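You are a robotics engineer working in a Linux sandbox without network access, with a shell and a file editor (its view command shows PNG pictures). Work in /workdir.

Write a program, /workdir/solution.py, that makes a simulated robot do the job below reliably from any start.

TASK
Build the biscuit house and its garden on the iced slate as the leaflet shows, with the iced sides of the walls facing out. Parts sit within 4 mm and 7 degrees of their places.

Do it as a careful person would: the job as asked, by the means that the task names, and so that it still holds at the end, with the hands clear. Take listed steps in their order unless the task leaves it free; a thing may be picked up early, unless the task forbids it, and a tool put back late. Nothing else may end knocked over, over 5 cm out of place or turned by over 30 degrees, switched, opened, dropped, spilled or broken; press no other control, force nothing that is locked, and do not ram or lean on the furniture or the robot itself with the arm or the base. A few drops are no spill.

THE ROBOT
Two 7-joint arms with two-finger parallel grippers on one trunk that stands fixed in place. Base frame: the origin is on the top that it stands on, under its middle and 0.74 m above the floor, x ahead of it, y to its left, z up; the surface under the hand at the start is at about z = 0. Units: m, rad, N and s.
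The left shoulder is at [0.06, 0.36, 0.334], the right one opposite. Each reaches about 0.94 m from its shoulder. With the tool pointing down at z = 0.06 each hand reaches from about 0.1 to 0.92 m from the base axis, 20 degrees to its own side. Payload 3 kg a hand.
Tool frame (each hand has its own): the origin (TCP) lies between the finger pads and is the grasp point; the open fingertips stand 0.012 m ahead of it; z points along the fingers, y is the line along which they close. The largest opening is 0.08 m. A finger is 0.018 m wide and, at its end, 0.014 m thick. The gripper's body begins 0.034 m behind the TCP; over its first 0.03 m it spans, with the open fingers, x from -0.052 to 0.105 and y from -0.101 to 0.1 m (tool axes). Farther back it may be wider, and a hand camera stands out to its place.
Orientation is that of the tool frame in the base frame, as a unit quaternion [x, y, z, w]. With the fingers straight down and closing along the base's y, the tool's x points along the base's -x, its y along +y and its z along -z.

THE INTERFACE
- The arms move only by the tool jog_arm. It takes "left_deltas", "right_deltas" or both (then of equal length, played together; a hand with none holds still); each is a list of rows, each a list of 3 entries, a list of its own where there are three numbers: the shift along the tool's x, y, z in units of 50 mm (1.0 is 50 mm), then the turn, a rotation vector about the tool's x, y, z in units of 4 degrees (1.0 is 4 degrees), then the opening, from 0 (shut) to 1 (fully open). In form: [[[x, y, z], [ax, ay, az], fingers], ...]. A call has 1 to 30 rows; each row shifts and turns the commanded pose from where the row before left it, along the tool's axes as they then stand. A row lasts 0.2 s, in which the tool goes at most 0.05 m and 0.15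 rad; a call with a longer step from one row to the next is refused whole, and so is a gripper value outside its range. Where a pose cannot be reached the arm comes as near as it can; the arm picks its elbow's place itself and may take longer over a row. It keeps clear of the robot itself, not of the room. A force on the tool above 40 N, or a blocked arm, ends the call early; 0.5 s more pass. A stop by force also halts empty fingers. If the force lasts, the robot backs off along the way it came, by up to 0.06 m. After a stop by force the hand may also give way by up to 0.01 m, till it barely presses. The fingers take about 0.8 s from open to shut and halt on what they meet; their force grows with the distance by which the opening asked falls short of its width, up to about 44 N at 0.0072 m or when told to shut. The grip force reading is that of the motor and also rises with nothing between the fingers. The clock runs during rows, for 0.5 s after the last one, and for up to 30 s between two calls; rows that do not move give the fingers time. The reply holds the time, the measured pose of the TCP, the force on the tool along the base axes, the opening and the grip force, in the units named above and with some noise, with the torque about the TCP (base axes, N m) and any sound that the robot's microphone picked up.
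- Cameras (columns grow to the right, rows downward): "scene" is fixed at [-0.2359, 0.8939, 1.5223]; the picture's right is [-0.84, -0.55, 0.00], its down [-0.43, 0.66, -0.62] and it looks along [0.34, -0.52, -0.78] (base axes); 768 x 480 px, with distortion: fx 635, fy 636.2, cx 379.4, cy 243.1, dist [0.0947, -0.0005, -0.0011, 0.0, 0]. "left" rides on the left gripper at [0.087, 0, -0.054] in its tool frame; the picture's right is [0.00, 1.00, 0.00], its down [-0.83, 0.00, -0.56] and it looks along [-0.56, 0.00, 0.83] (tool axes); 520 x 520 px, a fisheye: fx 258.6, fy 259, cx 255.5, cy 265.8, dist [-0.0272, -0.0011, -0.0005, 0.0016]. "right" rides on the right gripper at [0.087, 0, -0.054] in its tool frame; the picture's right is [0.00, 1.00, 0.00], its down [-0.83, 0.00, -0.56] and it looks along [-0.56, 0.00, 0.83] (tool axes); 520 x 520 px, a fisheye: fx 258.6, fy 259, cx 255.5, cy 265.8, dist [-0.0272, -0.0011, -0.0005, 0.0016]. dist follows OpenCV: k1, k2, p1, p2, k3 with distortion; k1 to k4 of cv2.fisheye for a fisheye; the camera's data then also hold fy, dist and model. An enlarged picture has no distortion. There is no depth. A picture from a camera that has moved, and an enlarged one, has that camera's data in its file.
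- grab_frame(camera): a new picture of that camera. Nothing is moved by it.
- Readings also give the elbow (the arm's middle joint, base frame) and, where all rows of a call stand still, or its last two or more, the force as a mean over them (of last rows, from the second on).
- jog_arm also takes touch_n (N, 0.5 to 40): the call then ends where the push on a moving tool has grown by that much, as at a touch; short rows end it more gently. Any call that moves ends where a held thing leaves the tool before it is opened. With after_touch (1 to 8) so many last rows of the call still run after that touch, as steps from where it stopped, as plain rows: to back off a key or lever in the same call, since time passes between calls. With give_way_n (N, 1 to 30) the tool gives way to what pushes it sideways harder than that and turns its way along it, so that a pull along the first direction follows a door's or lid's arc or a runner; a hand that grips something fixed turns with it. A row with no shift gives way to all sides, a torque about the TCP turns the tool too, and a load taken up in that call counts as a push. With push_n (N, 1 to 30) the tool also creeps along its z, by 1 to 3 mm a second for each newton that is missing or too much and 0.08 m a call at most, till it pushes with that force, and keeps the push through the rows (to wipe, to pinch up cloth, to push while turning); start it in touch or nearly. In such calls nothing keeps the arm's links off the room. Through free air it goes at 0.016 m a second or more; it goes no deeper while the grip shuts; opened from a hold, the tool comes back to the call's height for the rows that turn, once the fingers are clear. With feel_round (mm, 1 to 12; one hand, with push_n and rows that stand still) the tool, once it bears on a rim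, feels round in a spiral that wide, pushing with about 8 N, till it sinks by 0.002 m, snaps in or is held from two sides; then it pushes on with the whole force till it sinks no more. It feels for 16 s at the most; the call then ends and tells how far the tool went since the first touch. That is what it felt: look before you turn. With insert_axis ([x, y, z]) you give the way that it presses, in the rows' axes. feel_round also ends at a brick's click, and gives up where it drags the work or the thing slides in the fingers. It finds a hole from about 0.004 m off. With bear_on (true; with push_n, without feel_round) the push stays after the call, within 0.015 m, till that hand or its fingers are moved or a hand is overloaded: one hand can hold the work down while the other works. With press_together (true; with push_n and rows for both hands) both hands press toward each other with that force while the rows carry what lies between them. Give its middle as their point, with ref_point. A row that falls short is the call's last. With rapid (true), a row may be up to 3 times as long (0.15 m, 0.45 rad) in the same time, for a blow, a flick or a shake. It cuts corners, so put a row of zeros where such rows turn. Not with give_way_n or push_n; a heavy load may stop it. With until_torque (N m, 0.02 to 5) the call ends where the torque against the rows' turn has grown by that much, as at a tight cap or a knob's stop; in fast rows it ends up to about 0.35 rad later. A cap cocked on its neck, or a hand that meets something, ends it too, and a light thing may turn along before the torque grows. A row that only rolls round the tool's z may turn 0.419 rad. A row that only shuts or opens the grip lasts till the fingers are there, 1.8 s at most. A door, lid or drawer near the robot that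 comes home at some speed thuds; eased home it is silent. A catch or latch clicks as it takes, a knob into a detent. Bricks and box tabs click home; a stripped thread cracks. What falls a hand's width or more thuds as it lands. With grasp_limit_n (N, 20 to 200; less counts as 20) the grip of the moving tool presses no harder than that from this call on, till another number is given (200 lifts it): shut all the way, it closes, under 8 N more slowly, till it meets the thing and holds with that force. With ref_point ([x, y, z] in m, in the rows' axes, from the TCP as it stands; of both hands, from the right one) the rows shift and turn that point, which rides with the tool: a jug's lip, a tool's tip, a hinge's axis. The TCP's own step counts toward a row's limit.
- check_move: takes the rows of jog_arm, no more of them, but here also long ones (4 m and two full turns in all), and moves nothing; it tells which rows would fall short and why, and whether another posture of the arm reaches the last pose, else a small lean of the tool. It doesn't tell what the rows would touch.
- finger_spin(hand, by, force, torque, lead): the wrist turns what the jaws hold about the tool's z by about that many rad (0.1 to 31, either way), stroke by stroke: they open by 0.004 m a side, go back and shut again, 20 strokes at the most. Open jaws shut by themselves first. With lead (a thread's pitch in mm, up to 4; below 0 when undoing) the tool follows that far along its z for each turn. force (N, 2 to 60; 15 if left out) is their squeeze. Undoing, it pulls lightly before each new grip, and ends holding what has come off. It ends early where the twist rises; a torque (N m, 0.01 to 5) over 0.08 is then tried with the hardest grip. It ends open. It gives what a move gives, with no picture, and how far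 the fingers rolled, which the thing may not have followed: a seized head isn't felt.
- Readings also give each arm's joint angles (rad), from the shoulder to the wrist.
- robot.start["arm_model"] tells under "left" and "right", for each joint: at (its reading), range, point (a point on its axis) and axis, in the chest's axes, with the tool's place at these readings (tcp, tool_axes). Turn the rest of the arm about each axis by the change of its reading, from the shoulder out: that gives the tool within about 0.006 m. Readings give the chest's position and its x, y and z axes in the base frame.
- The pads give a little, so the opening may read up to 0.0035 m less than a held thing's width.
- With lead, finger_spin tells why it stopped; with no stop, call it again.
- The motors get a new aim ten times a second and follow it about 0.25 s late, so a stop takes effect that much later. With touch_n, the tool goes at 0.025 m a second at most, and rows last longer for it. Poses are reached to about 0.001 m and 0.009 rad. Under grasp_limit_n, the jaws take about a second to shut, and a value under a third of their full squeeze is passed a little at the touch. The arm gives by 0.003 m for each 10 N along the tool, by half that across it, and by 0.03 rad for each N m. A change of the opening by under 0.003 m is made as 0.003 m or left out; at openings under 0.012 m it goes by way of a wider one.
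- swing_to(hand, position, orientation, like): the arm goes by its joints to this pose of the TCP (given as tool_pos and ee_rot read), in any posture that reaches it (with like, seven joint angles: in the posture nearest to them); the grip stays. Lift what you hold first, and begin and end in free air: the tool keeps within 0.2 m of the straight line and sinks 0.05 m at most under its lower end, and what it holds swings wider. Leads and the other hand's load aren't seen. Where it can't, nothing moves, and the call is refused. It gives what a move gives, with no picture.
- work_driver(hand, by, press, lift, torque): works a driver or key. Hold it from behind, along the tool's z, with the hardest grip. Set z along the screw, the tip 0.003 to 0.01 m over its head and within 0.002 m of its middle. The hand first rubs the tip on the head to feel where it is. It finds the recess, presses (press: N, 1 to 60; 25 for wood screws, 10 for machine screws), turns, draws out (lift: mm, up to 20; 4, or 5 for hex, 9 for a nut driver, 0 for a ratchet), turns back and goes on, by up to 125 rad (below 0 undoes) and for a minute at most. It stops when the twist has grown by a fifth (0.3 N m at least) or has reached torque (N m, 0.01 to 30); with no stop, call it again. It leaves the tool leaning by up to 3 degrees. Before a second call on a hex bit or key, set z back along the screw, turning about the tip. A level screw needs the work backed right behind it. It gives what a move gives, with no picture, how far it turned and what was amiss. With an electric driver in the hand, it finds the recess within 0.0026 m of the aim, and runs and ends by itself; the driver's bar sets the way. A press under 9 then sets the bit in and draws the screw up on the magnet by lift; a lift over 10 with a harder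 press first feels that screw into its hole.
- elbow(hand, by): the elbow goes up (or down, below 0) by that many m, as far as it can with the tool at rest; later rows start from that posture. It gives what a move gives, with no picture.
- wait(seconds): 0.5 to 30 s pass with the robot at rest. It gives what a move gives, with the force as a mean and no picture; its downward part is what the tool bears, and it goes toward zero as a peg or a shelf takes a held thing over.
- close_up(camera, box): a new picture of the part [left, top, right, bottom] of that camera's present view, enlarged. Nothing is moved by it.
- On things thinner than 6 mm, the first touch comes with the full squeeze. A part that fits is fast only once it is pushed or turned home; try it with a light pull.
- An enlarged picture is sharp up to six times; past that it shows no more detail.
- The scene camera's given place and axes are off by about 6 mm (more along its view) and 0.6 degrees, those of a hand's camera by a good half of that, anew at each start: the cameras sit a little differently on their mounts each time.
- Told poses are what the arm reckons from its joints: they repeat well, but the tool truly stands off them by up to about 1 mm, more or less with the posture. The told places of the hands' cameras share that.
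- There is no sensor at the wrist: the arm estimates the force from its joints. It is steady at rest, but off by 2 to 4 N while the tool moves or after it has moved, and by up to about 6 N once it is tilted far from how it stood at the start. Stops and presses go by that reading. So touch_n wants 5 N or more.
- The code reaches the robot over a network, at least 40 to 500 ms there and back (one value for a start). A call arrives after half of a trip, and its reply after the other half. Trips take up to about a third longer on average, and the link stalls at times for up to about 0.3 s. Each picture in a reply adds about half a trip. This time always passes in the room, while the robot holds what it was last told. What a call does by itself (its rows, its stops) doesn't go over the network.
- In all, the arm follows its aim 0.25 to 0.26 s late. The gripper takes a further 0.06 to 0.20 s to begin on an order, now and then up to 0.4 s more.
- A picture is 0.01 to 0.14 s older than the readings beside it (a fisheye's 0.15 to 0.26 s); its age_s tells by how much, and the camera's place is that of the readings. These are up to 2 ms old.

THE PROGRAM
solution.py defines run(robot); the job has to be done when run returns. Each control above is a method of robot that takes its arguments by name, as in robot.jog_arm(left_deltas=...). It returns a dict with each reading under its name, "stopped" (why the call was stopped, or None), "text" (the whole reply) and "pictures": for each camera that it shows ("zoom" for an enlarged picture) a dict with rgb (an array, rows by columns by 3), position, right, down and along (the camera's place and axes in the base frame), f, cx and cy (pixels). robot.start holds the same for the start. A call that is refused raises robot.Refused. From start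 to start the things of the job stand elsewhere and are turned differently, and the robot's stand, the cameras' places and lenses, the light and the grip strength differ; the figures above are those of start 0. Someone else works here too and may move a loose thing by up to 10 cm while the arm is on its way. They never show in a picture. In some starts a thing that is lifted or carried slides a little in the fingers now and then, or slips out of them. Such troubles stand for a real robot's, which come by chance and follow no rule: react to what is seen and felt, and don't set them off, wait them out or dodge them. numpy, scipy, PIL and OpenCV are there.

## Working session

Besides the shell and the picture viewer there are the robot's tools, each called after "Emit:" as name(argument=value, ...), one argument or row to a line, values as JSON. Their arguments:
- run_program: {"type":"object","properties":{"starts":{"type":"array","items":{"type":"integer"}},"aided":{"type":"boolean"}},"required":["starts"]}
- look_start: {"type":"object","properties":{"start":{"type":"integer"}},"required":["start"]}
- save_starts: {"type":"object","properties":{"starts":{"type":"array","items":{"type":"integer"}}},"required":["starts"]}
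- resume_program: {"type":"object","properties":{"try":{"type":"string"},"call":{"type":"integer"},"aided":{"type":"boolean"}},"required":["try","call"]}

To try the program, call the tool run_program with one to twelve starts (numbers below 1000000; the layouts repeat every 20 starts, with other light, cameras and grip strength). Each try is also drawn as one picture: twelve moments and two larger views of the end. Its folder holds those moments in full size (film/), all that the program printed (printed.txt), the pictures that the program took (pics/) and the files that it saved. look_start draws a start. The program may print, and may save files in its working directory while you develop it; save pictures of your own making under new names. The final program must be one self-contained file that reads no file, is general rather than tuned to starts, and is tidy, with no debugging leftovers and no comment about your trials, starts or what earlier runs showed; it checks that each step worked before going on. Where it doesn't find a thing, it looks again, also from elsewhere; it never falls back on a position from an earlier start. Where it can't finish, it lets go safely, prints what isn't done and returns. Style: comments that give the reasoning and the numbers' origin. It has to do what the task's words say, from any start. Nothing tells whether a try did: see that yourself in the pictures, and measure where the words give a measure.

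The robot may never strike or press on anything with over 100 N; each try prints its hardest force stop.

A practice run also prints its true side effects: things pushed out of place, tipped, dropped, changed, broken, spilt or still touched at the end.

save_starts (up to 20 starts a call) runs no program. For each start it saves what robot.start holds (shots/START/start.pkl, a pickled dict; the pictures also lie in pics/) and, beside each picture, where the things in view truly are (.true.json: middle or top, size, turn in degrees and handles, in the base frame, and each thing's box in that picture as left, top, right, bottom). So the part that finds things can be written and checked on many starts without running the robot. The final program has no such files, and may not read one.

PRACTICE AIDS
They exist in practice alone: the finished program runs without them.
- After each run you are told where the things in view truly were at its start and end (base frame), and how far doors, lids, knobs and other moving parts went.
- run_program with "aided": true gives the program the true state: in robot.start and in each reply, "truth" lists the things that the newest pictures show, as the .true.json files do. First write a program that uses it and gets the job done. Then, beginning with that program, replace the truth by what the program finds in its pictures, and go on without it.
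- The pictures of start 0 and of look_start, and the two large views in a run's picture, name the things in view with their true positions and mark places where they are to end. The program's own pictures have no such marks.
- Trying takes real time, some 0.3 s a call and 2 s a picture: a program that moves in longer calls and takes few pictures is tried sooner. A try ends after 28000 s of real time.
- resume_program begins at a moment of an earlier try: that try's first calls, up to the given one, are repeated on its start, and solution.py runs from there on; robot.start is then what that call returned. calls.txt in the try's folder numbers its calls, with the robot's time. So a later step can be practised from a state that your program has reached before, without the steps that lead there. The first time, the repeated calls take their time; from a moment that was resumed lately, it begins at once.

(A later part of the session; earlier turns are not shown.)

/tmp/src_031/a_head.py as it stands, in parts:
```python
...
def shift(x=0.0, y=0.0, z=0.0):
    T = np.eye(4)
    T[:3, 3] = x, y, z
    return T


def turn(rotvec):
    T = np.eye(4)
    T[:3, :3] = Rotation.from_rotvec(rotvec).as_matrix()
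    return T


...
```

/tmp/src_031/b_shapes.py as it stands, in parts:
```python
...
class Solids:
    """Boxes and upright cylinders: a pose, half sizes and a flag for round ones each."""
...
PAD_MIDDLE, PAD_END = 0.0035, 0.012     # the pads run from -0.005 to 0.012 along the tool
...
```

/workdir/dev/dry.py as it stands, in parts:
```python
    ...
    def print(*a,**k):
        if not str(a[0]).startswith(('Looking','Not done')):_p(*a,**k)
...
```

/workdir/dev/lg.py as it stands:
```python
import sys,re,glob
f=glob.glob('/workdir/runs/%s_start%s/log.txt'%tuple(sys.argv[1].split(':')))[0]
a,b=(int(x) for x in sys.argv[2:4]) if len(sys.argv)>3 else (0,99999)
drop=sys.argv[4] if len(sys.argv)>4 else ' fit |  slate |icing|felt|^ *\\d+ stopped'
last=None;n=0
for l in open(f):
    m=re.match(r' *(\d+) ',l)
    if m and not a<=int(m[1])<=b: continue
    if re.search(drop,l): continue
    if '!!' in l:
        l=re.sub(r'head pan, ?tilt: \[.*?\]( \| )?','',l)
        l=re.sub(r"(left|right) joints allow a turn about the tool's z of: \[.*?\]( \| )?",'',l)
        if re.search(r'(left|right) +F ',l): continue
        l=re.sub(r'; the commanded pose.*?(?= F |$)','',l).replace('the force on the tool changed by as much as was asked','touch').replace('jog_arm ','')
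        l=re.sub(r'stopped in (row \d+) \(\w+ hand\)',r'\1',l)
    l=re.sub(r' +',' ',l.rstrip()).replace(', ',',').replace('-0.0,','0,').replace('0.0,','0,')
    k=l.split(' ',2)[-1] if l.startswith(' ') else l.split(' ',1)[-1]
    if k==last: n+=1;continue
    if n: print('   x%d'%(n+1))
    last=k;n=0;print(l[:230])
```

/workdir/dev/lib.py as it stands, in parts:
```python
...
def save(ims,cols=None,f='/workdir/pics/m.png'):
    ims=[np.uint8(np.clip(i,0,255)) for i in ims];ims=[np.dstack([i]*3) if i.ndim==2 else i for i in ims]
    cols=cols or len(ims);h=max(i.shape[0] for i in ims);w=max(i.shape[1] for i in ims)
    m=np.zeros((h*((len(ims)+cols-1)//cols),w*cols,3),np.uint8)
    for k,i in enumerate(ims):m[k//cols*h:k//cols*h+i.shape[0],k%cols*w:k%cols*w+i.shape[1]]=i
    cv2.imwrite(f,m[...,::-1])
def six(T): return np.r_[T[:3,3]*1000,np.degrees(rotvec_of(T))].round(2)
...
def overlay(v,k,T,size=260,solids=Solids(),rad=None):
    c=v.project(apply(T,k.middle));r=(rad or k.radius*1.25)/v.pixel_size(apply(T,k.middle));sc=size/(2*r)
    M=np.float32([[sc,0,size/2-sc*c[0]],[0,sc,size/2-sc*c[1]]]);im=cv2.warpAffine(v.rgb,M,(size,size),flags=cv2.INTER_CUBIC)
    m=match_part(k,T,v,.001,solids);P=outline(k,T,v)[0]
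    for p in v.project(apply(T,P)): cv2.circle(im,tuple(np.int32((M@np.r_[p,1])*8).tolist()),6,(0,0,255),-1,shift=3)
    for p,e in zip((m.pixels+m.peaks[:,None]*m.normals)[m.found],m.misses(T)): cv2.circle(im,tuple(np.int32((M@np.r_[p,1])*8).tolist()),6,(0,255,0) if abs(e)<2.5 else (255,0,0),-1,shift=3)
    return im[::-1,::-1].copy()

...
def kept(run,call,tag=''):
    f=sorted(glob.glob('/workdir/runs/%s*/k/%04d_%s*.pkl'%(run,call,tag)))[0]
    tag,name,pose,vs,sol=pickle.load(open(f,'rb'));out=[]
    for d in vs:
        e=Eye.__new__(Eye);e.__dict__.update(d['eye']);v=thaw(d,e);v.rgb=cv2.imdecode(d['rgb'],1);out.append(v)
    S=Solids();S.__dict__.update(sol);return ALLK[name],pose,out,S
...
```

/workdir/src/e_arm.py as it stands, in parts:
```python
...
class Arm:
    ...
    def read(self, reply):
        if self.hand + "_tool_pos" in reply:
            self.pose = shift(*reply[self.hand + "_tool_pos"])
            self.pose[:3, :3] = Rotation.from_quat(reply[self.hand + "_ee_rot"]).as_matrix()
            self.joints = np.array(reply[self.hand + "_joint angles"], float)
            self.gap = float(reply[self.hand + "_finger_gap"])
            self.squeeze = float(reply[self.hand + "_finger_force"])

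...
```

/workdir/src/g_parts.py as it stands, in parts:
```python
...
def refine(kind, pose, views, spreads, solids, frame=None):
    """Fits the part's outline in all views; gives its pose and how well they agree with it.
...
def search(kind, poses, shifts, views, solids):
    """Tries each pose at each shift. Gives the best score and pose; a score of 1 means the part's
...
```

```bash
cd /workdir; ls runs | tail -8; ls runs/033_start117/k runs/032_start117/k | head -80; cat dev/p14.py dev/lib.py; python dev/lg.py 033:117 0 2000 | cut -c1-200 | head -90
```

```text
031_start112
031_start114
031_start115
031_start117
031_start118
031_start119
032_start0
033_start117
runs/033_start117/k:
0000_state.pkl
0008_confirm_roundwindowgable.pkl
0020_aloft_roundwindowgable.pkl
0037_remeasure-42_doorgable.pkl
0037_state.pkl
0087_survey_wall.pkl
0094_state.pkl
0102_confirm_roundwindowgable.pkl
0102_state.pkl
0106_confirm_roundwindowgable.pkl
0106_state.pkl
0110_confirm_roundwindowgable.pkl
0121_aloft_roundwindowgable.pkl
0126_offered_roundwindowgable.pkl
0129_offered_roundwindowgable.pkl
0144_remeasure-42_doorgable.pkl
0144_state.pkl
0193_survey_wall.pkl
0200_state.pkl
0207_confirm_roundwindowgable.pkl
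0217_aloft_roundwindowgable.pkl
0235_remeasure-42_doorgable.pkl
0235_state.pkl
0283_survey_wall.pkl
0290_state.pkl
0295_confirm_roundwindowgable.pkl
0306_aloft_roundwindowgable.pkl
0321_remeasure-42_doorgable.pkl
0321_state.pkl
0377_survey_wall.pkl
0384_state.pkl
0391_confirm_roundwindowgable.pkl
0416_remeasure-42_doorgable.pkl
0448_survey_wall.pkl
0487_state.pkl
0501_remeasure-42_doorgable.pkl
0501_state.pkl
0504_confirm_doorgable.pkl
0514_gauge_doorgable.pkl
0518_gauge_doorgable.pkl
0526_gauge_doorgable.pkl
0531_remeasure-42_doorgable.pkl
0531_state.pkl

import glob
RESUME=eval(open('/workdir/dev/resume.txt').read())   # run dir, state call, places to finish
MAXT[0]=5
def prepare(self):
    f=[x for x in sorted(glob.glob('/workdir/runs/%s/k/*_state.pkl'%RESUME[0])) if int(x.split('/')[-1][:4])<=RESUME[1]][-1]
    load_state(self,f)
Builder.prepare=prepare
_fill2=Builder.fill
def fill2(self,place):
    if self.places.index(place)>=RESUME[2]: raise Cap()
    return _fill2(self,place)
Builder.fill=fill2
_run2=run
def run(robot):
    s=dict(robot.start);s.update(robot.wait(seconds=.5));s['pictures']={h:robot.grab_frame(camera=h)['pictures'][h] for h in HANDS}
    if 'arm_model' not in s: print('no model');s['arm_model']=pickle.load(open('/workdir/shots/0/start.pkl','rb'))['arm_model']
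    robot.start=s;_run2(robot)
import glob,pickle,json,os,sys,time,types
import numpy as np
np.set_printoptions(precision=4,suppress=True,linewidth=170)
for _f in sorted(glob.glob('/workdir/src/*.py')): exec(compile(open(_f).read(),_f,'exec'),globals())
def start_of(n): return pickle.load(open(f'/workdir/shots/{n%20}/start.pkl','rb'))
def truth(n):
    al={}
    for f in glob.glob(f'/workdir/shots/{n%20}/pics/*.true.json'):
        for x in json.load(open(f))['things']: al[(x['name'],tuple(x['centre']))]=x
    return list(al.values())
def thaw(d,eye):
    v=View.__new__(View);v.__dict__.update(d);l=Lens.__new__(Lens);l.__dict__.update(d['lens']);v.lens=l
    b=Solids();b.__dict__.update(d['robot_bodies']);v.robot_bodies=b;v.eye=eye;return v
def load_survey(d):
    eyes={};out=[]
    for h,t,v in pickle.load(open(d+'/views.pkl','rb')):
        if h not in eyes:
            e=Eye.__new__(Eye);e.mount=inv(v['tool'])@v['told'];e.correction=np.eye(4);e.white=np.ones(3,np.float32);eyes[h]=e
        w=thaw(v,eyes[h]);w.lens.centre=w.lens.centre+(0 if w.lens.bend is None else np.array(FISHEYE_OFFSET));w.tag=t;w.hand=h;out.append(w)
    return out,eyes
SURVEYS=sorted(glob.glob('/workdir/runs/009_start*')+glob.glob('/workdir/runs/010_start*'))
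def num(d): return int(d.split('start')[-1].split('_')[0].split('/')[0])
def save(ims,cols=None,f='/workdir/pics/m.png'):
    ims=[np.uint8(np.clip(i,0,255)) for i in ims];ims=[np.dstack([i]*3) if i.ndim==2 else i for i in ims]
    cols=cols or len(ims);h=max(i.shape[0] for i in ims);w=max(i.shape[1] for i in ims)
    m=np.zeros((h*((len(ims)+cols-1)//cols),w*cols,3),np.uint8)
    for k,i in enumerate(ims):m[k//cols*h:k//cols*h+i.shape[0],k%cols*w:k%cols*w+i.shape[1]]=i
    cv2.imwrite(f,m[...,::-1])
def six(T): return np.r_[T[:3,3]*1000,np.degrees(rotvec_of(T))].round(2)
KINDS={'door gable':DOOR_GABLE,'round window gable':WINDOW_GABLE,'biscuit wall':WALL,'biscuit roof':ROOF,'wafer roll':ROLL,'chocolate stick':STICK,'large star biscuit':STARS[0],'medium star biscuit':STARS[1],'small star biscuit':STARS[2],'tiny star biscuit':STARS[3],'meringue tip':TIP,'sugar snowman':SNOWMAN,'biscuit fence':FENCE}
def true_parts(n):
    out=[]
    for x in truth(n):
        if x['name'] in KINDS:
            k=KINDS[x['name']];y=radians(x['yaw']+(90 if k is ROLL else 0));z=x['centre'][2]-x['size'][2]/2
            out.append((k,planar(*x['centre'][:2],z,y),x))
    return out
def calibrated(d):
    f=d+'/cal.pkl';vs,eyes=load_survey(d)
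    if not os.path.exists(f):
        r={}
        for h in HANDS:
            mine=[v for v in vs if v.hand==h]
            s=calibrate(eyes[h],[v for v in mine if v.tag in('mid','calz','b0','b1','b3')],spot_slate(mine[0]));r[h]=(eyes[h].correction,s)
        pickle.dump(r,open(f,'wb'))
    r=pickle.load(open(f,'rb'))
    for h in HANDS:
        eyes[h].correction=r[h][0];g=np.array([(x,y,ICING_TOP) for x in np.arange(.03,.06,.004) for y in np.arange(-.03,.08,.004)])
        eyes[h].white=white_of([v for v in vs if v.hand==h and v.tag=='calz'],r[h][1])
    return vs,eyes,r['left'][1]
def mask(v,k,T):
    m=np.zeros(v.rgb.shape[:2],np.uint8)
    for f in k.mesh.faces: cv2.fillPoly(m,[np.int32(v.project(apply(T,f))*8)],1,shift=3)
    return m

PAL={'biscuit':(200,80,0),'wafer':(255,255,0),'chocolate':(120,0,200),'green':(0,220,0),'meringue':(0,255,255),'sugar':(255,255,255),'red':(255,0,0),'board':(110,110,110),'table':(60,60,60)}
def classes(v): return sum(v.likeness(k)[...,None]*np.float32(c) for k,c in PAL.items())

def overlay(v,k,T,size=260,solids=Solids(),rad=None):
    c=v.project(apply(T,k.middle));r=(rad or k.radius*1.25)/v.pixel_size(apply(T,k.middle));sc=size/(2*r)
    M=np.float32([[sc,0,size/2-sc*c[0]],[0,sc,size/2-sc*c[1]]]);im=cv2.warpAffine(v.rgb,M,(size,size),flags=cv2.INTER_CUBIC)
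    m=match_part(k,T,v,.001,solids);P=outline(k,T,v)[0]
    for p in v.project(apply(T,P)): cv2.circle(im,tuple(np.int32((M@np.r_[p,1])*8).tolist()),6,(0,0,255),-1,shift=3)
    for p,e in zip((m.pixels+m.peaks[:,None]*m.normals)[m.found],m.misses(T)): cv2.circle(im,tuple(np.int32((M@np.r_[p,1])*8).tolist()),6,(0,255,0) if abs(e)<2.5 else (255,0,0),-1,shift=3)
    return im[::-1,::-1].copy()

class FakeRobot:
    def __init__(s,n): s.start=start_of(n)
def true_scene(n):
    T={x['name']:x for x in truth(n)};sc=Scene([])
    sc.left_edge=.57;g=T["door gable"];s=T['chocolate stick'];sl=T['iced slate']
    G=planar(*g['centre'][:2],0,radians(g['yaw']+90));S=planar(*s['centre'][:2],0,radians(s['yaw']+90))
    sc.boards=[G@shift(-.036,-.052),S@shift(-.1,.095)];sc.slate=planar(*sl['centre'][:2],0,radians(sl['yaw']))
    sc.room=furniture(max(b[0,3] for b in sc.boards)+.14,-.58 if g['centre'][1]<.33 else -.53 if n==15 else -.48)+box(1.2,1.2,(-.1,0))
    for k,P,x in true_parts(n):
        if k is ROOF:P[2,3]=.018
        if k is TIP and x['tilt']>45:P=shift(*x['centre'])@turn(-1.02*Z)@ALONG_X@shift(*-k.middle)
        sc.parts.append(Part(k,P));sc.racks+=k.rack.at(P)
    have=[p.kind for p in sc.parts]
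    for k,P in((TIP,S@shift(-.09,0,.01)),(SNOWMAN,G@shift(-.135,-.13,.01)),(STARS[3],S@shift(-.18,0,.01))):
        if k not in have and sc.part_solids().distance(P[:3,3]+.005*Z)>.02:sc.parts.append(Part(k,P))
    return sc

ALLK={k.name:k for k in KINDS.values()}
def kept(run,call,tag=''):
    f=sorted(glob.glob('/workdir/runs/%s*/k/%04d_%s*.pkl'%(run,call,tag)))[0]
    tag,name,pose,vs,sol=pickle.load(open(f,'rb'));out=[]
    for d in vs:
        e=Eye.__new__(Eye);e.__dict__.update(d['eye']);v=thaw(d,e);v.rgb=cv2.imdecode(d['rgb'],1);out.append(v)
    S=Solids();S.__dict__.update(sol);return ALLK[name],pose,out,S
def dots(im,M,px,col,r=6):
    for p in px:
        if abs(p).max()<3000: cv2.circle(im,tuple(np.int32((M@np.r_[p,1])*8).tolist()),r,col,-1,shift=3)
def rect(half,z,mid=(0,0),n=40):
    t=np.linspace(-1,1,n);o=np.ones(n);return np.c_[np.r_[np.c_[t,o],np.c_[t,-o],np.c_[o,t],np.c_[-o,t]]*half+mid,np.full(4*n,z)]
def crop(v,c,rad,size):
    p=v.project(c);r=rad/v.pixel_size(c);sc=size/(2*r);M=np.float32([[sc,0,size/2-sc*p[0]],[0,sc,size/2-sc*p[1]]])
    return cv2.warpAffine(v.rgb,M,(size,size),flags=cv2.INTER_CUBIC),M
def ov(run,call,tag='',size=520,rad=None):
    k,T,vs,S=kept(run,call,tag);return [overlay(v,k,T,size,S,rad) for v in vs]
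def ovs(run,call,slate=None,tag='',size=520,rad=None):
    k,T,vs,S=kept(run,call,tag);out=[]
    for v in vs:
        im=overlay(v,k,T,size,S,rad)[::-1,::-1].copy()
        if slate is not None:
            _,M=crop(v,apply(T,k.middle),rad or k.radius*1.25,size)
            m=match_slate(v,slate,.0007,S.only(S.poses[:,2,3]>.03)+k.solids.at(T));P=apply(slate,slate_edges(apply(inv(slate),v.position))[0])
            dots(im,M,v.project(P),(255,0,255));e=np.abs(m.misses(slate))<2;mp=(m.pixels+m.peaks[:,None]*m.normals)[m.found];dots(im,M,mp[e],(0,255,255));dots(im,M,mp[~e],(255,128,0))
        out.append(im[::-1,::-1])
    return out
def state(run,call=None):
    fs=sorted(glob.glob('/workdir/runs/%s*/k/*_state.pkl'%run));f=fs[-1] if call is None else [x for x in fs if int(x.split('/')[-1][:4])<=call][-1]
    return pickle.load(open(f,'rb'))
class KinRobot:
    class Refused(Exception): pass
    def __init__(s,n): s.start=start_of(n);s.swings=[]
def builder(run,call,n=None):
    d=state(run,call);b=Builder(KinRobot(num(run) if n is None else n));s=b.scene;P=[p for st in b.steps for p in st];K={p.kind.name:p.kind for p in P}
    for a,e,q in zip(b.arms,d['eyes'],d['joints']):a.eye.correction,a.eye.white=e;a.joints=q;a.pose=a.kinematics.forward(q)[0][0]
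    s.left_edge=.57;s.slate,s.boards,s.area=d['slate'],d['boards'],d['area'];s.racks=Solids();s.racks.__dict__.update(d['racks']);s.room=Solids();s.room.__dict__.update(d['room'])
    for p,x in zip(P,d['done']):p.part=x or None
    for nm,T,i in d['parts']:
        p=Part(K[nm],T);s.parts.append(p)
        if i is not None:p.place=P[i];P[i].part=p;P[i].is_done=True
    return b,P
def swing_stats(a,q0,q1):
    Q=np.linspace(q0,q1,25);t,sp=a.kinematics.forward(Q);o=a.other.bodies()
    skin=COARSE_BODY_SKIN@np.swapaxes(t[:,:3,:3],1,2)+t[:,None,:3,3]
    def c(S): return min(S.distance(skin).min(),(S.distance(sp[:,MOVING_LINKS])-RADII[MOVING_LINKS]).min())
    p=t[:,:3,3];return np.array([c(o),c(MAST),a.kinematics.self_clearance(t,sp).min(),norm(p-np.linspace(p[0],p[-1],25),axis=1).max(),min(p[0,2],p[-1,2])-p[:,2].min(),a.kinematics.slack(q1),np.abs(q1-q0).max()])
import re
def at_call(run,call):
    """Builder with the scene of the last fill and the joints at this call."""
    b,P=builder(run,call);A={a.hand:a for a in b.arms}
    for l in open('/workdir/runs/%s/trace.txt'%run):
        w=l.split()
        if int(w[0])>call:break
        a=A[w[4]];a.joints=np.array(re.findall(r'\[([^\]]*)\]',l)[1].split(),float);a.pose=a.kinematics.forward(a.joints)[0][0]
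    return b,P
def parts_of(arm,q,S):
    t,sp=arm.kinematics.forward(q);skin=COARSE_BODY_SKIN@np.swapaxes(t[:,:3,:3],1,2)+t[:,None,:3,3]
    return np.round([S.distance(skin).min(),(S.distance(sp[:,MOVING_LINKS])-RADII[MOVING_LINKS]).min()],3)
 0 cwd /workdir/runs/033_start117 layout 17
 0 == FILL round window gable clock 0 real 433
 0 PLAN round window gable left 5.08 [-71.2 10.4 53.4 66.0 40.8 -39.6]
 8 confirm round window gable 0.65 0.89 [-0.1 0.2 0.0 0.7 -0.3 0.1]
 13 pinch 0 0.0048 17.9
 13 grip 0.0048 0.005540110718224953 [-0.2 -0.1 -0.5 0.2 0.1 0.4]
 13 OFFER round window gable left 5.08 [-71.2 10.4 53.4 66.0 40.8 -39.6] [21.8 0.0 72.4 -0.0 -150.0 -0.0]
 17 refused it found no way there; nothing moved left [ 0.253 -0.372 0.766 2.36 0.096 0.487 -1.044] [-0.4416 0.7364 1.2976 2.5196 -0.2502 -0.2155 -1.918 ] [-1.646 0.199 -0.061 1.503 0.014 1.401 -0.007
 20 aloft 0.56 [-2.9 0.8 0.2 -8.0 1.5 8.5]
 21 TROUBLE the hands can't meet
 23 refused it found no way there; nothing moved left [-0.442 0.374 1.103 2.529 -0.337 0.01 -1.567] [ 0.0482 -0.5986 0.8688 2.5082 -0.3983 1.0427 -0.5446] [-1.644 0.202 -0.063 1.496 0.014 1.405 -0.009
 37 remeasure door gable 0.9 [0.3 -0.3 -1.2 0.1 -0.1 -0.4]
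 37 JUDGE door gable [0.3 -0.3 -1.2 0.1 -0.1 -0.4] [0.0013 0.0071] True
 37 == FILL round window gable clock 679.8 real 524
 37 SET DOWN round window gable
 94 == FILL round window gable clock 778.8 real 621
 94 PLAN round window gable left 5.6 [-71.2 10.4 53.4 48.7 -78.8 109.5]
 102 confirm round window gable 0.37 0.85 [6.9 -0.5 -2.4 0.4 -0.7 -0.0]
 102 == FILL round window gable clock 798.8 real 642
 102 PLAN round window gable left 5.36 [-71.2 10.4 53.4 48.7 -78.8 109.5]
 106 confirm round window gable 0.72 0.95 [-6.5 2.5 2.5 1.4 0.6 0.9]
 106 == FILL round window gable clock 809.8 real 656
 106 PLAN round window gable left 5.68 [-71.2 10.4 53.4 48.7 -78.8 109.5]
 110 confirm round window gable 0.71 0.92 [0.4 0.3 -0.1 0.0 0.0 -0.1]
 114 pinch 0 0.005 17.6
 114 grip 0.005 0.005540110718224953 [0.3 0.1 0.4 0.2 -0.0 0.2]
 114 OFFER round window gable left 5.68 [-71.2 10.4 53.4 48.7 -78.8 109.5] [21.8 0.0 72.4 -0.0 -150.0 -0.0]
 121 aloft 0.4 [0.5 1.8 1.4 -5.2 -1.1 4.8]
 124 TAKE 2.1 [-71.4 10.0 53.7 48.8 -78.8 109.8] [21.8 0.0 72.4 -0.0 -150.0 -0.0]
 126 offered 0.23 [0.9 0.5 -1.1 0.2 0.0 -0.3]
 129 offered 0.2 [0.0 -0.0 -0.1 0.0 0.0 0.2]
 130 !! right row 9: touch F [2.6,-0.5,1.6] gap 0.0302
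 131 pinch 0 0.0 21.3
 131 took 0.0 [-1.2 -0.0 -2.4 -0.3 -0.1 -0.1]
 133 TROUBLE the other hand did not get hold of the round window gable
 144 remeasure door gable 0.9 [0.3 -0.3 -1.1 0.1 -0.1 -0.4]
 144 JUDGE door gable [0.3 -0.3 -1.1 0.1 -0.1 -0.4] [0.0012 0.0071] True
 144 == FILL round window gable clock 885.5 real 751
 144 SET DOWN round window gable
 200 == FILL round window gable clock 982.7 real 850
 200 PLAN round window gable left 6.03 [-71.2 10.4 53.4 66.0 40.8 -39.6]
 207 confirm round window gable 0.62 0.89 [-0.8 1.3 1.2 1.6 1.4 0.7]
 211 pinch 0 0.0048 17.3
 211 grip 0.0048 0.005540110718224953 [-0.1 -0.2 -0.2 -0.0 0.1 -0.1]
 211 OFFER round window gable left 6.03 [-71.2 10.4 53.4 66.0 40.8 -39.6] [21.8 0.0 72.4 -0.0 -150.0 -0.0]
 217 aloft 0.73 [-4.9 -0.0 -1.5 -10.2 3.4 10.4]
 218 TROUBLE the hands can't meet
 220 refused it found no way there; nothing moved left [-0.415 0.37 1.075 2.508 -0.379 0.024 -1.609] [ 0.0473 -0.5989 0.8688 2.5082 -0.3993 1.0427 -0.5404] [-1.648 0.202 -0.059 1.497 0.012 1.403 -0.00
 235 remeasure door gable 0.92 [0.3 -0.3 -1.2 0.1 -0.0 -0.4]
 235 JUDGE door gable [0.3 -0.3 -1.2 0.1 -0.0 -0.4] [0.0012 0.0073] True
 235 == FILL round window gable clock 1057.5 real 932
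 235 SET DOWN round window gable
 290 == FILL round window gable clock 1157.0 real 1022
 290 PLAN round window gable right 6.47 [-71.3 9.4 53.9 68.8 46.7 -35.8]
 295 confirm round window gable 0.65 0.9 [-0.1 3.9 1.1 2.2 0.2 0.2]
 298 pinch 0 0.0048 17.9
 298 grip 0.0048 0.005540110718224953 [-0.2 -0.1 -0.2 -0.1 0.1 -0.4]
 298 OFFER round window gable right 6.47 [-71.3 9.4 53.9 68.8 46.7 -35.8] [21.8 0.0 72.4 -0.0 -150.0 -0.0]
 301 refused it found no way there; nothing moved right [ 0.956 -0.124 -0.124 2.705 2.852 -0.38 -0.01 ] [-0.1252 0.104 0.6228 2.3487 1.3515 0.7324 -1.0531] [ 0.051 -0.705 -0.199 2.822 -0.15 1.019 -1.4
 302 refused it found no way there; nothing moved right [ 0.956 -0.124 -0.124 2.705 2.852 -0.38 -0.01 ] [ 0.4154 -0.01 0.2494 2.5269 2.1017 0.1762 -0.5316] [ 0.051 -0.705 -0.199 2.822 -0.15 1.019 -1.4
 306 aloft 0.65 [-3.9 -0.2 0.2 -10.4 2.5 10.4]
 307 TROUBLE the hands can't meet
 321 remeasure door gable 0.92 [0.0 -0.2 -1.2 0.2 0.1 -0.3]
 321 JUDGE door gable [0.0 -0.2 -1.2 0.2 0.1 -0.3] [0.0012 0.0065] True
 321 == FILL round window gable clock 1217.2 real 1094
 321 SET DOWN round window gable
 329 refused it found no way there; nothing moved right [ 0.44 -0.136 -0.241 2.674 1.632 0.468 0.457] [ 1.2663 -0.1132 -0.3251 2.7067 2.7155 -0.4239 0.2236] [-0.497 -0.801 -0.005 2.599 -0.002 1.302 0.
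 333 !! right right hand out of reach,approached as far as the arm can: row 17 (row 17: joint 1 at its end (1 is at the shoulder); short by 0.004 m and 0.0 rad) F [2.0,-0.8,1.5] gap 0.0046
 338 !! right right hand out of reach,approached as far as the arm can: row 1,2 (row 1: joint 1 at its end (1 is at the shoulder); short by 0.0 m and 0.0 rad) F [1.4,-0.6,0.1] gap 0.0046
 384 == FILL round window gable clock 1341.5 real 1224
 384 PLAN round window gable left 2.13 [-42.6 9.0 27.3 10.7 113.7 -115.9]
 391 confirm round window gable 0.8 0.97 [0.3 -1.5 0.1 -0.8 0.0 0.2]
 394 pinch 0 0.0 0.1
 394 grip 0.0 0.06271089788584659 [-0.2 0.0 -0.2 -0.1 -0.1 -0.2]
 397 TROUBLE the fingers did not get hold of the round window gable
 416 remeasure door gable 0.96 [0.0 1.0 -0.1 11.9 -0.1 0.0]
 416 JUDGE door gable [0.0 1.0 -0.1 11.9 -0.1 0.0] [0.0081 0.2084] False
 448 fallen door gable 0.83 [ 0.381 -0.177 0.011] [-0.66 -0.74 -0.11]
 448 fallen door gable 0.83 [ 0.382 -0.177 0.009] [-0.66 -0.74 -0.12]
 480 fallen door gable 0.58 [0.316 0.016 0.07 ] [0.03 0.33 0.94]
 480 fallen door gable 0.55 [0.313 0.013 0.068] [-0.11 0.28 0.95]
 480 fallen door gable 0.54 [0.314 0.011 0.06 ] [-0.11 0.63 0.77]
 487 == FILL round window gable clock 1530.0 real 1404
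 487 == FILL door gable clock 1530.0 real 1406
 487 JUDGE door gable [0.2 2.5 -0.3 13.5 -0.0 0.0] [0.008 0.2359] False
 501 remeasure door gable 0.99 [-0.0 1.2 -0.3 12.6 -0.0 -0.0]
 501 JUDGE door gable [-0.0 1.2 -0.3 12.6 -0.0 -0.0] [0.0085 0.2191] False
 501 == FILL door gable clock 1554.4 real 1424
 501 PLAN door gable right 0.24 [-0.6 -0.0 82.9 179.3 -0.0 15.7]
 504 confirm door gable 0.78 0.95 [-2.2 1.3 -0.0 0.2 -0.8 0.0]ls: cannot access 'runs/032_start117/k': No such file or directory
```

```bash
cd /workdir; cat src/g_parts.py
```

```text
# ---------------------------------------------------------------- measuring a part

def outline(kind, pose, view):
    """Points, tangents and outward directions of the part's outline in this view, in its own frame."""
    mesh = kind.mesh
    sight = apply(inv(pose), view.position) - mesh.points
    rim = ((mesh.normals_a * sight).sum(1) > 0) != ((mesh.normals_b * sight).sum(1) > 0)
    return mesh.points[rim], mesh.tangents[rim], (mesh.normals_a + mesh.normals_b)[rim]


def silhouette(kind, pose, view):
    mask = np.zeros(view.rgb.shape[:2], np.uint8)
    corners = view.project(apply(pose, np.concatenate(kind.mesh.faces)))
    corners = np.int32(16 * np.clip(corners, -2000, 2000))
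    for face in np.split(corners, np.cumsum([len(f) for f in kind.mesh.faces])[:-1]):
        cv2.fillPoly(mask, [face], 1, shift=4)
    return mask


def match_part(kind, pose, view, reach, solids):
    """Looks for the part's outline within `reach` (m): steps in colour that have its colour inside.
    On a roof it also looks for the piping: bright lines about 2 mm wide."""
    points, tangents, outward = outline(kind, pose, view)
    rim, R, size = len(points), pose[:3, :3].T, view.pixel_size(apply(pose, kind.middle))
    reach = max(1.5, reach / size)
    layers = [np.float32(view.rgb), view.likeness(kind.colours)]
    if kind is ROOF and unit(view.position - pose[:3, 3]) @ pose[:3, 2] > 0.2:
        points, tangents = np.r_[points, ROOF_PIPING[0]], np.r_[tangents, ROOF_PIPING[1]]
        outward = np.r_[outward, np.cross(ROOF_PIPING[1], Z)]
        fine, broad = (cv2.GaussianBlur(layers[0][..., 2], (0, 0), max(0.5, 0.0005 / size) * k) for k in (1, 3))
        layers.append(fine - broad)
    pixels, normals, offsets, values = profiles(view, np.dstack(layers), apply(pose, points), tangents @ R,
                                                outward @ R, reach)
    own = cv2.blur(values[..., 3], (3, 1))
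    inside, outside = np.roll(own, 5, 1), np.roll(own, -5, 1)
    strength = norm(slope(values[..., :3]), axis=2) * inside * (1 - 0.8 * outside) / 2
    strength[rim:] = values[rim:, :, -1] / 3
    seen = view.sees(apply(pose, points), solids)
    seen[:rim] &= sample(silhouette(kind, pose, view), pixels + 2 * normals)[:rim] == 0
    return Matches(view, pose, points[seen], pixels[seen], normals[seen], offsets, strength[seen], reach)


def refine(kind, pose, views, spreads, solids, frame=None):
    """Fits the part's outline in all views; gives its pose and how well they agree with it.
    `spreads` are the shifts and turns to be expected in `frame` (by default at the part's middle)."""
    frame = pose @ shift(*kind.middle) if frame is None else frame
    in_frame, spreads = inv(frame) @ pose, np.array(spreads)
    six = best_guess([match_part(kind, pose, view, 0.007, solids) for view in views],
                     lambda six: [frame @ nudge(six) @ in_frame] * len(views), spreads)
    for reach in (0.002, 0.0013, 0.001):
        matches = [match_part(kind, frame @ nudge(six) @ in_frame, view, reach, solids) for view in views]
        six = solve(lambda six: np.concatenate([softened(m.misses(frame @ nudge(six) @ in_frame)) for m in matches]),
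                    spreads, six)
    pose = frame @ nudge(six) @ in_frame
    return pose, agreement(matches, pose)


def search(kind, poses, shifts, views, solids):
    """Tries each pose at each shift. Gives the best score and pose; a score of 1 means the part's
    colour all along the inside of its outline and nowhere outside."""
    scores, counts = np.zeros((len(poses), len(shifts))), np.zeros((len(poses), 1))
    for view in views:
        middle = apply(poses[0], kind.middle)
        size = view.pixel_size(middle)
        image = cv2.GaussianBlur(view.likeness(kind.colours), (0, 0), max(0.7, 0.001 / size))
        moves = (view.project(middle + shifts) - view.project(middle))[:, None]
        for i, pose in enumerate(poses):
            edge = outline(kind, pose, view)
            points, tangents, outward = (a[::len(a) // 50 + 1] @ pose[:3, :3].T for a in edge)
            pixels, normals = edge_normals(view, points + pose[:3, 3], tangents, outward)
            seen = view.is_open(pixels) & ~solids.hide(view.position, points + pose[:3, 3])
            pixels, across = pixels[seen] + moves, max(1.5, 0.002 / size) * normals[seen]
            scores[i] += (sample(image, pixels - across) - sample(image, pixels + across)).sum(1)
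            counts[i] += seen.sum()
    scores /= np.maximum(counts, 20)
    i, j = np.unravel_index(scores.argmax(), scores.shape)
    return scores[i, j], shift(*shifts[j]) @ poses[i]


def lattice(*axes):
    return np.stack(np.meshgrid(*axes), -1).reshape(-1, 3)


def disc(middle, radius):
    return middle + radius * np.array([X, Y, -X, -Y])


def steps(half, step):
    return np.arange(-half, half + step / 2, step)


def deviation(kind, pose, goal):
    """How far a part's middle is from where it should be, and by what angle it is turned from that."""
    length = norm(apply(pose, kind.middle) - apply(goal, kind.middle))
    if kind.is_round:
        return length, math.acos(min(1.0, pose[:3, 2] @ goal[:3, 2]))
    return length, min(apart(pose, goal @ turn(angle * Z))[1] for angle in kind.turns)


def quality(kind, pose, agreed, views, solids):
    """0.4 to 0.7 for a part where it is, under 0.3 for any other fit."""
    return agreed * search(kind, [pose], np.zeros((1, 3)), views, solids)[0]


# ---------------------------------------------------------------- finding things on the bench

LAYERS = np.arange(0, 0.13, 0.005)      # a fallen part may lie as high up as on the roof


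def evidence(views, colours, heights, known=()):
    """How well all views agree that these colours lie at this height (or at each of several) over each
    spot of the bench. A view counts by the number of its pixels there, and not where it shows a known part."""
    total, weights = np.zeros((2, np.size(heights), *BENCH.shape[:2]), np.float32)
    for view in views:
        unexplained = 1 - sum((silhouette(part.kind, part.pose, view) for part in known), np.uint8(0)).clip(0, 1)
        image = np.dstack(np.broadcast_arrays(view.likeness(colours), np.float32(unexplained)))
        sharpness = (view.lens.focal[0] / ((BENCH - view.position) ** 2).sum(2)) ** 2
        for i, height in enumerate(np.ravel(heights)):
            values, seen = from_above(view, image, height)
            weights[i] += (weight := seen * values[..., 1] * sharpness)
            total[i] += weight * np.log(0.15 + 0.85 * values[..., 0])
    return np.where(weights > 1, (np.exp(total / np.maximum(weights, 1)) - 0.15) / 0.85, 0).squeeze()


def likely_spots(kind, image, area, count):
    """The poses at which the part's footprint fits that evidence best."""
    def pattern(x, y):
        distance = kind.solids.distance(np.dstack([x, y, 0 * x + kind.slice]))
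        inside, ring = distance < 0.0005, (distance > 0.004) & (distance < 0.010)
        return inside / inside.sum() - ring / ring.sum()

    turns = [0.0] if len(kind.turns) > 2 else np.radians(np.arange(0, 180, 4))
    scores, yaws = match_pattern(image, pattern, turns, kind.radius + 0.012)
    scores[~area], spots = 0, []
    while len(spots) < count and scores.max() > 0.1:
        spots.append(best_spot(scores, yaws))
        scores[kind.solids.at(spots[-1]).distance(BENCH + kind.slice * Z) < 0.012] = 0
    return spots


def fallen_poses(kind, volume, area, heights, count):
    """The poses, however tilted, at which the evidence in all LAYERS is high inside the part and low just
    outside its edges. Many random poses are set down on the `heights` of the bench, and the best climb on."""
    mesh, chance, trials = kind.mesh, np.random.default_rng(0), 9000
    some = chance.choice(len(mesh.points), 80)
    points, outward = mesh.points[some] - kind.middle, unit(mesh.normals_a + mesh.normals_b)[some]
    probes = np.r_[(points - 0.003 * outward) * np.resize([1, 0.6], (80, 1)), points + 0.006 * outward, points]
    cell, volume = np.array([CELL, CELL, LAYERS[1]]), np.dstack(volume).copy()
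    inner = np.pad((volume * area[..., None])[1:-1, 1:-1, :-1], [(1, 1), (1, 1), (0, 1)])

    def rest_and_score(turns, middles):
        x, y, z = (np.float32(probes) @ np.float32(np.swapaxes(turns, 1, 2) / cell)
                   + np.float32((middles[:, None] - BENCH[0, 0]) / cell)).T
        spots = np.ravel_multi_index(np.int32([x + 0.5, y + 0.5]), area.shape, "clip")
        lift = (heights.take(spots[160:]) / cell[2] - z[160:]).max(0)
        middles[:, 2] += lift * cell[2]
        cells = spots * len(LAYERS) + np.int32(z + lift + 0.5).clip(0, len(LAYERS) - 1)
        return inner.take(cells[:80]).mean(0) - volume.take(cells[80:160]).mean(0)

    odds = np.float64(inner.ravel()) ** 3 + 1e-12
    middles = BENCH[0, 0] + cell * np.c_[np.unravel_index(chance.choice(odds.size, trials, p=odds / odds.sum()),
                                                         volume.shape)]
    turns = Rotation.from_quat(chance.normal(size=(trials, 4))).as_matrix()
    scores = rest_and_score(turns, middles)
    for width, kept in zip(np.geomspace(1, 0.08, 14), np.int32(np.geomspace(600, 60, 14))):
        best = np.argsort(-scores)[:kept].repeat(trials // kept)
        turns = Rotation.from_rotvec(0.3 * width * chance.normal(size=(len(best), 3))).as_matrix() @ turns[best]
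        middles = middles[best] + 0.008 * width * chance.normal(size=(len(best), 3))
        scores = rest_and_score(turns, middles)
        best = scores.reshape(kept, -1).argmax(1) + np.arange(kept) * (trials // kept)
        turns, middles, scores = turns[best], middles[best], scores[best]
    poses = []
    for i in np.argsort(-scores):
        pose = shift(*middles[i]) @ turn(rotvec_of(turns[i])) @ shift(*-kind.middle)
        if len(poses) < count and not any(is_within(deviation(kind, pose, other), (0.01, 0.3)) for other in poses):
            note("fallen", kind.name, scores[i].round(2), middles[i].round(3), pose[:3, 2].round(2))
            poses.append(pose)
    return poses


def share_of(colours, points, views):
    return np.mean([sample(view.likeness(colours), view.project(points)) * view.sees(points) for view in views])


def turned(kind, pose, rotvec):
    """The part's pose after a turn about its middle, in its own axes."""
    return pose @ shift(*kind.middle) @ turn(rotvec) @ shift(*-kind.middle)


def slightly_turned(kind, pose):
    degrees = ([0, -15, 15, 30] if kind in STARS else [0, -15, 15] if kind is TIP
               else [0] if kind.is_round else [0, -3, 3, -6, 6])
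    return [pose @ turn(radians(angle) * Z) for angle in degrees]


def stances_at(kind, spot, at_step):
    """The ways the part may rest at a spot, as lists of poses: upright first; then, for a loose
    part, lying on its side or (a star) leaning on a board's edge."""
    upright = slightly_turned(kind, raised(spot, kind.rest))
    if not kind.is_loose or kind in STARS and not at_step:
        return [upright]
    if kind.is_round:
        lying = shift(z=kind.mesh.points[:, 0].max()) @ ALONG_X @ shift(*-kind.middle)
        return [upright, [spot @ turn(yaw * Z) @ lying for yaw in around(12)]]
    leaning = [spot @ turn(a * Z) @ shift(z=0.005) @ turn(0.35 * Y) @ turn(-a * Z) for a in around(6)]
    return [upright, [pose for lean in leaning for pose in slightly_turned(kind, lean)]]


def examine(kind, stances, views, solids):
    """The best fit of this kind of part near any of these stances, as (quality, pose)."""
    middle = apply(stances[0][0], kind.slice * Z)
    views = sorted((v for v in views if v.sees(middle[None])[0]), key=lambda v: v.pixel_size(middle))[:5]
    solids = solids.near(middle, 0.15)
    shifts = lattice(steps(0.009, 0.003), steps(0.009, 0.003), [0])
    best = 0.0, stances[0][0]
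    for rank, poses in enumerate(stances if views else []):
        score, pose = search(kind, poses, shifts, views, solids + kind.rack_under(poses[0]))
        for _ in range(0 if kind.is_loose else 2):      # a long part's spot may be far off along it
            score, pose = search(kind, slightly_turned(kind, pose), shifts, views, solids + kind.rack_under(pose))
        if score > max(0.12, 0.8 * best[0]):
            lift, tilt = (0.0005, 0.02) if pose[2, 2] > 0.999 else (0.005, 0.2)
            for _ in range(1 if kind.is_loose or tilt < 0.1 else 2):
                pose, agreed = refine(kind, pose, views, [0.005, 0.005, lift, tilt, tilt, 0.1],
                                      solids + kind.rack_under(pose))
            rating = quality(kind, pose, agreed, views, solids + kind.rack_under(pose)) * (0.9 if rank else 1)
            best = max(best, (rating, pose), key=lambda fit: fit[0])
    return best


def decoration(part, views, solids):
    """The shares of icing and of red on a biscuit's front (first row) and back, and the icing's mean
    height over a wall's middle."""
    x, z = (a.ravel() for a in np.meshgrid(steps(0.033, 0.001), steps(0.018, 0.001)))
    rows = []
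    for side in (-1, 1):
        points = apply(part.pose, WALL.middle + np.c_[x, np.full(x.size, side * 0.004), z])
        totals = np.array([0, 0, 0, 100.0])
        for view in views:
            facing = unit(view.position - part.middle) @ part.pose[:3, 1] * side
            if facing > 0.15:
                seen = view.sees(points, solids)
                white, red = (sample(view.likeness(name), view.project(points)) * seen for name in ("sugar", "red"))
                weight = facing * (0.001 / view.pixel_size(part.middle)) ** 2
                totals += weight * np.array([white.sum(), red.sum(), white @ z, seen.sum()])
        rows.append(totals[:3] / [totals[3], totals[3], totals[0] + 1])
    return np.hsplit(np.array(rows), [2])


def find_boards(views):
    """The two boards that the parts come on, by their paler wood."""
    def pattern(x, y):
        inside = within(x, y, BOARD_HALF) & ~within(x, y, BOARD_HALF, -0.015)
        band = within(x, y, BOARD_HALF, 0.015) & ~within(x, y, BOARD_HALF)
        return inside / inside.sum() - band / band.sum()

    paler = evidence(views, "board", BOARD_TOP) - evidence(views, "table", BOARD_TOP)
    scores, yaws = match_pattern(paler, pattern, np.radians(np.arange(0, 180, 1.5)), 0.215)
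    return [best_spot(np.where(side * BENCH[..., 1] > 0, scores, -1), yaws) for side in (1, -1)]


def find_table_edges(views, boards):
    """The y at which the table's wood ends, going outwards from the left and from the right board."""
    xs, ys = BENCH[:, 0, 0], BENCH[0, :, 1]
    is_wood = np.median(evidence(views, "table board wafer biscuit", 0.0)[(0.15 < xs) & (xs < 0.5)], 0) > 0.25
    return [side * np.min(side * ys[~is_wood & (side * (ys - board[1, 3]) > BOARD_HALF[1] + 0.03)], initial=0.66)
            for side, board in zip((1, -1), boards)]


# ---------------------------------------------------------------- what stands where

class Part:
    def __init__(self, kind, pose):
        self.kind, self.pose = kind, pose
        self.place = None       # set once it sits at its place on the slate

    @property
    def middle(self):
        return apply(self.pose, self.kind.middle)

    @property
    def solids(self):
        return self.kind.solids.at(self.pose)

    @property
    def is_upright(self):
        return is_upright(self.pose)


def furniture(far, right):
    """The fixed things round the bench, measured from the boards' far edge and the table's right one."""
    return union([
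        box((-1, 1), (-1, -0.009), (0, 0.109)), box((-1, 1), (-1, -0.07), (0, 0.28)),     # counter, things on it
        box((0.20, 1), (-1, 0.17), (0, 2)),                                               # wall
        box((0, 1), (-1, 0), (0.54, 2)), box((0.06, 1), (-1, -0.05), (0.42, 2)),          # shelves, brackets
        box((0.05, 0.25), (0.09, 0.24), (0, 0.045)), box((0.09, 0.25), (0.24, 0.33), (0, 0.045)),     # cloth
        box((0.010, 0.25), (0.33, 0.62), (0, 0.085)),                                     # basket
        box((0, 0.1), (0.62, 1.07), (0, 0.305)).at(shift(0.035) @ turn(radians(31) * Y))  # leaflet
    ]).at(shift(far, right))


class Scene:
    """All that is known to stand on and round the bench."""

    def __init__(self, arms):
        # The arms' columns are 0.085 in radius, and the robot keeps its hands 0.025 away from them.
        self.columns = MAST + union(post(0.108, (0, 0.4)).at(shift(*arm.kinematics.shoulder[:2])) for arm in arms)
        self.slate, self.boards, self.racks, self.parts = None, [], Solids(), []
        self.first_views, self.first_solids = [], Solids()
        self.dead_ends = []     # the poses that an arm has failed to reach, each with that arm
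        self.area = self.left_edge = None       # the spots of the bench where a part may lie, and its end
        # Until the bench has been seen, the hands stay high and away from its far side and its right.
        self.room = union([box((0, 1.2), 1.2, (-0.1, 0.13)), box((0.58, 1.2), 1.2, (0, 0.27)),
                           box(1.2, (-1.2, -0.54), (0, 0.28)), box((0.65, 1.2), (-1.2, -0.30), (0, 2)),
                           box((0.45, 1.2), (-1.2, -0.50), (0.54, 2))])

    def read_bench(self, views):
        self.boards = find_boards(views)
        self.left_edge, right = find_table_edges(views, self.boards)
        self.room = furniture(max(board[0, 3] for board in self.boards) + BOARD_HALF[0], right)
        self.area = (self.room + self.columns.grown(-0.02)).distance(BENCH + 0.02 * Z) > 0
        self.area &= BENCH[..., 1] < self.left_edge
        self.room += box(1.2, 1.2, (-0.1, 0))

    def set_slate(self, pose):
        """What is built moves with the slate."""
        for part in self.parts:
            if part.place:
                part.pose = pose @ inv(self.slate) @ part.pose
        self.slate = pose

    def solids(self, without=None):
        """Everything but the part in a hand and the one given."""
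        return union([self.room, self.racks] + [box(*BOARD_HALF, (0, BOARD_TOP)).at(b) for b in self.boards]
                     + ([] if self.slate is None else [SLATE_SOLIDS.at(self.slate)]) + [self.part_solids(without)])

    def part_solids(self, without=None):
        return union(part.solids for part in self.parts if part is not without)

    def trunk(self):
        """The stick, once it stands in its socket."""
        return next((part for part in self.parts if part.place and part.kind is STICK), None)

    def floor(self, points):
        """The height of table, board or icing under a point, or under each of several."""
        tops = [(board, BOARD_HALF, BOARD_TOP) for board in self.boards] + [(self.slate, ICING_HALF, ICING_TOP)]
        return np.max([top * within(*apply(inv(pose), points).T[:2], half) for pose, half, top in tops], 0)

    def lay(self, part, pose):
        """Takes a measured pose. A tilt of a few degrees is noise or play in a rack, and so are a few
        millimetres between it and the floor. Of all poses that look the same, a part gets the most upright
        one; if it is round and lies, the one with a level y axis, to be gripped along that."""
        kind = part.kind
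        if kind is ROLL:
            pose = turned(kind, pose, -math.atan2(pose[2, 1], pose[2, 2]) * X)
        elif kind in STARS + [STICK] and pose[2, 2] < -0.1:
            pose = turned(kind, pose, pi * X)
        part.pose = pose
        if part.is_upright:
            part.pose = planar(*part.middle, yaw_of(pose)) @ shift(*-kind.middle)
        elif kind.is_round:
            part.pose = pose @ turn(math.atan2(pose[2, 1], pose[2, 0]) * Z)
        points = apply(part.pose, kind.mesh.points)
        over = (points[:, 2] - np.minimum(self.floor(points), self.floor(part.middle))).min()
        if over < 0.003 or abs(over - kind.rest) < 0.003:
            part.pose = raised(part.pose, kind.rest * (over >= 0.003) - over)

    def free_spots(self, part):
        """Level spots on the bench with the most room round them, where both hands work at ease.
        A wall or gable is too large for those; across a pair of rails, its edges are free all round."""
        solids, spots = self.solids(without=part) + self.columns, []
        if part.kind in PANELS:
            racks = self.racks.only((self.racks.halves == WALL.rack.halves).all(1))
            return sorted(racks.poses[:, :3, 3] + racks.halves * Z, key=lambda top: -solids.above(0.05).distance(top))
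        radius = norm((apply(part.pose, part.kind.mesh.points) - part.middle)[:, :2], axis=1).max() + 0.015
        for point in lattice(np.arange(0.21, 0.47, 0.02), np.arange(-0.52, 0.53, 0.02), [0.0]):
            floors = set(self.floor(disc(point, radius)))
            point[2] = max(floors)
            low, high = solids.above(point[2] + 0.002).distance(point + np.outer([0.004, 0.06], Z))
            if len(floors) == 1 and point[2] < ICING_TOP and low > radius and point[1] + 2 * radius < self.left_edge:
                spots.append((min(low, 0.07) + min(high, 0.15), tuple(point)))
        best = []
        for _, point in sorted(spots, reverse=True):
            if all(math.dist(point, other) > 0.07 for other in best):
                best.append(point)
        return best

    def likely_stances(self, kinds, views):
        """Where the colours seen on the bench suggest these parts, as (kind, stances)."""
        maps = {}
        for kind in dict.fromkeys(kinds):
            key = kind.colours, kind.slice + kind.rest + (BOARD_TOP / 2 if kind.is_loose else BOARD_TOP)
            if key not in maps:
                maps[key] = evidence(views, *key, [p for p in self.parts if p.kind.colours == kind.colours])
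            # Any dark speck resembles the thin stick, while nothing else is as green as a star.
            count = sum(k.colours == kind.colours for k in kinds) + (15 if kind is STICK else 1 if kind in STARS else 3)
            for spot in likely_spots(kind, maps[key], self.area, count):
                at_step = len(set(self.floor(disc(spot[:3, 3], kind.radius + 0.006)))) > 1
                yield kind, stances_at(kind, raised(spot, self.floor(spot[:3, 3])), at_step)

    def fallen_stances(self, kinds, views):
        """The same for parts that may lie in any way, even on other things."""
        heights = self.floor(BENCH).T.copy()
        skin = (self.racks + SLATE_SOLIDS.at(self.slate) + self.part_solids()).grown(-0.001).skin(0.002)
        np.maximum.at(heights.ravel(), np.ravel_multi_index(np.int32((skin - BENCH[0, 0]) / CELL + 0.5).T[:2],
                                                           heights.shape, "clip"), skin[:, 2])
        for kind in dict.fromkeys(kinds):
            for pose in fallen_poses(kind, evidence(views, kind.colours, LAYERS, self.parts), self.area, heights, 6):
                sides = [pose, turned(kind, pose, pi * Y)]
                if kind is ROOF:        # only its knob tells which side is which
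                    sides = [max(sides, key=lambda side: share_of("red", apply(side, [KNOB * Z]), views))]
                yield kind, [[side] for side in sides[:2 if kind is FENCE else 1]]

    def remember(self, views):
        """Keeps what the bench was like before anything was taken: each upright part stood in its rack."""
        self.first_views, self.first_solids = views, self.part_solids()
        self.racks = union(part.kind.rack_under(part.pose) for part in self.parts
                           if self.floor(part.middle) == BOARD_TOP)

    def is_background(self, part):
        """Whether the first views show something like this already, at a spot where no part was then."""
        views = [view for view in self.first_views if view.sees(part.middle[None])[0]]
        return (self.first_solids.distance(part.middle) > 0.01
                and search(part.kind, [part.pose], lattice(*[steps(0.002, 0.002)] * 3), views, self.first_solids)[0] > 0.3)

    def find(self, kinds, candidates, views, least):
        """Adds as many of these parts as it finds with at least this quality; a kind may come twice.
        The best fits choose first, so that no wall is taken for a piece of a gable, nor a small
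        star for a large one."""
        taken = self.part_solids()
        fits = [(*examine(kind, stances, views, taken), kind) for kind, stances in candidates if kind in kinds]
        fits = [(rating / (1 + self.is_background(Part(kind, pose))), pose, kind) for rating, pose, kind in fits
                if rating > least]
        found, missing = [], list(kinds)
        for rating, pose, kind in sorted(fits, key=lambda fit: -fit[0]):
            part = Part(kind, pose)
            is_new = kind in missing and self.part_solids(self.trunk()).distance(part.middle) > 0.003
            note("fit", kind.name, round(rating, 2), pose[:3, 3].round(4), is_new and rating > least)
            if is_new and rating > least:
                self.lay(part, pose)
                found.append(part)
                missing.remove(kind)
                self.parts.append(part)
        return found
```

```bash
cd /workdir; export OMP_NUM_THREADS=1; cat > /tmp/a.py <<'E'
exec(open('/workdir/dev/lib.py').read())
ims=[]
for c in (20,121,217,306):
    k,T,vs,S=kept('033_start117',c,'aloft');v=vs[0]
    tool=v.told@inv(v.eye.mount)
    pads=tool@shift(z=PAD_END-0.003)
    ims.append(overlay(v,k,T,400))
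    poses=[pads@turn(radians(a)*Y)@turn(radians(b)*Z)@inv(pads)@T for a in range(-45,46,5) for b in (-6,0,6)]
    s,P=search(k,poses,np.zeros((1,3)),[v],Solids())
    P2,ag=refine(k,P,[v],[0.003, 0.002, 0.002, 0.1, 0.15, 0.15],Solids(),frame=pads)
    print(c,round(s,2),round(ag,2),six(inv(pads)@P@inv(T)@pads),six(inv(pads)@P2@inv(T)@pads),six(inv(P2)@tool))
    ims.append(overlay(v,k,P2,400))
save(ims,4)
E
python /tmp/a.py
```

```text
20 0.49 0.85 [ 0.  0.  0.  0.  5. -0.] [-0.07  0.37  1.29 -3.01  1.69 -0.82] [-67.83  13.89  52.29  79.97  34.93 -44.72]
121 0.34 0.49 [ 0. -0.  0.  0.  0.  0.] [ 0.65 -0.35 -0.01  1.09 -2.01 -1.62] [-69.59   9.16  53.91  44.69 -84.96 103.41]
217 0.48 0.83 [ 0. -0. -0.  0.  0. -0.] [ 0.41  0.36  0.31 -0.74  1.34 -0.38] [-67.81  13.43  52.47  80.96  34.6  -43.99]
306 0.61 0.73 [-0.  0. -0.  0. -0. -0.] [ 0.59  0.62  0.3  -0.89  2.47 -0.6 ] [-68.27  12.72  52.59  83.59  40.54 -41.08]
```

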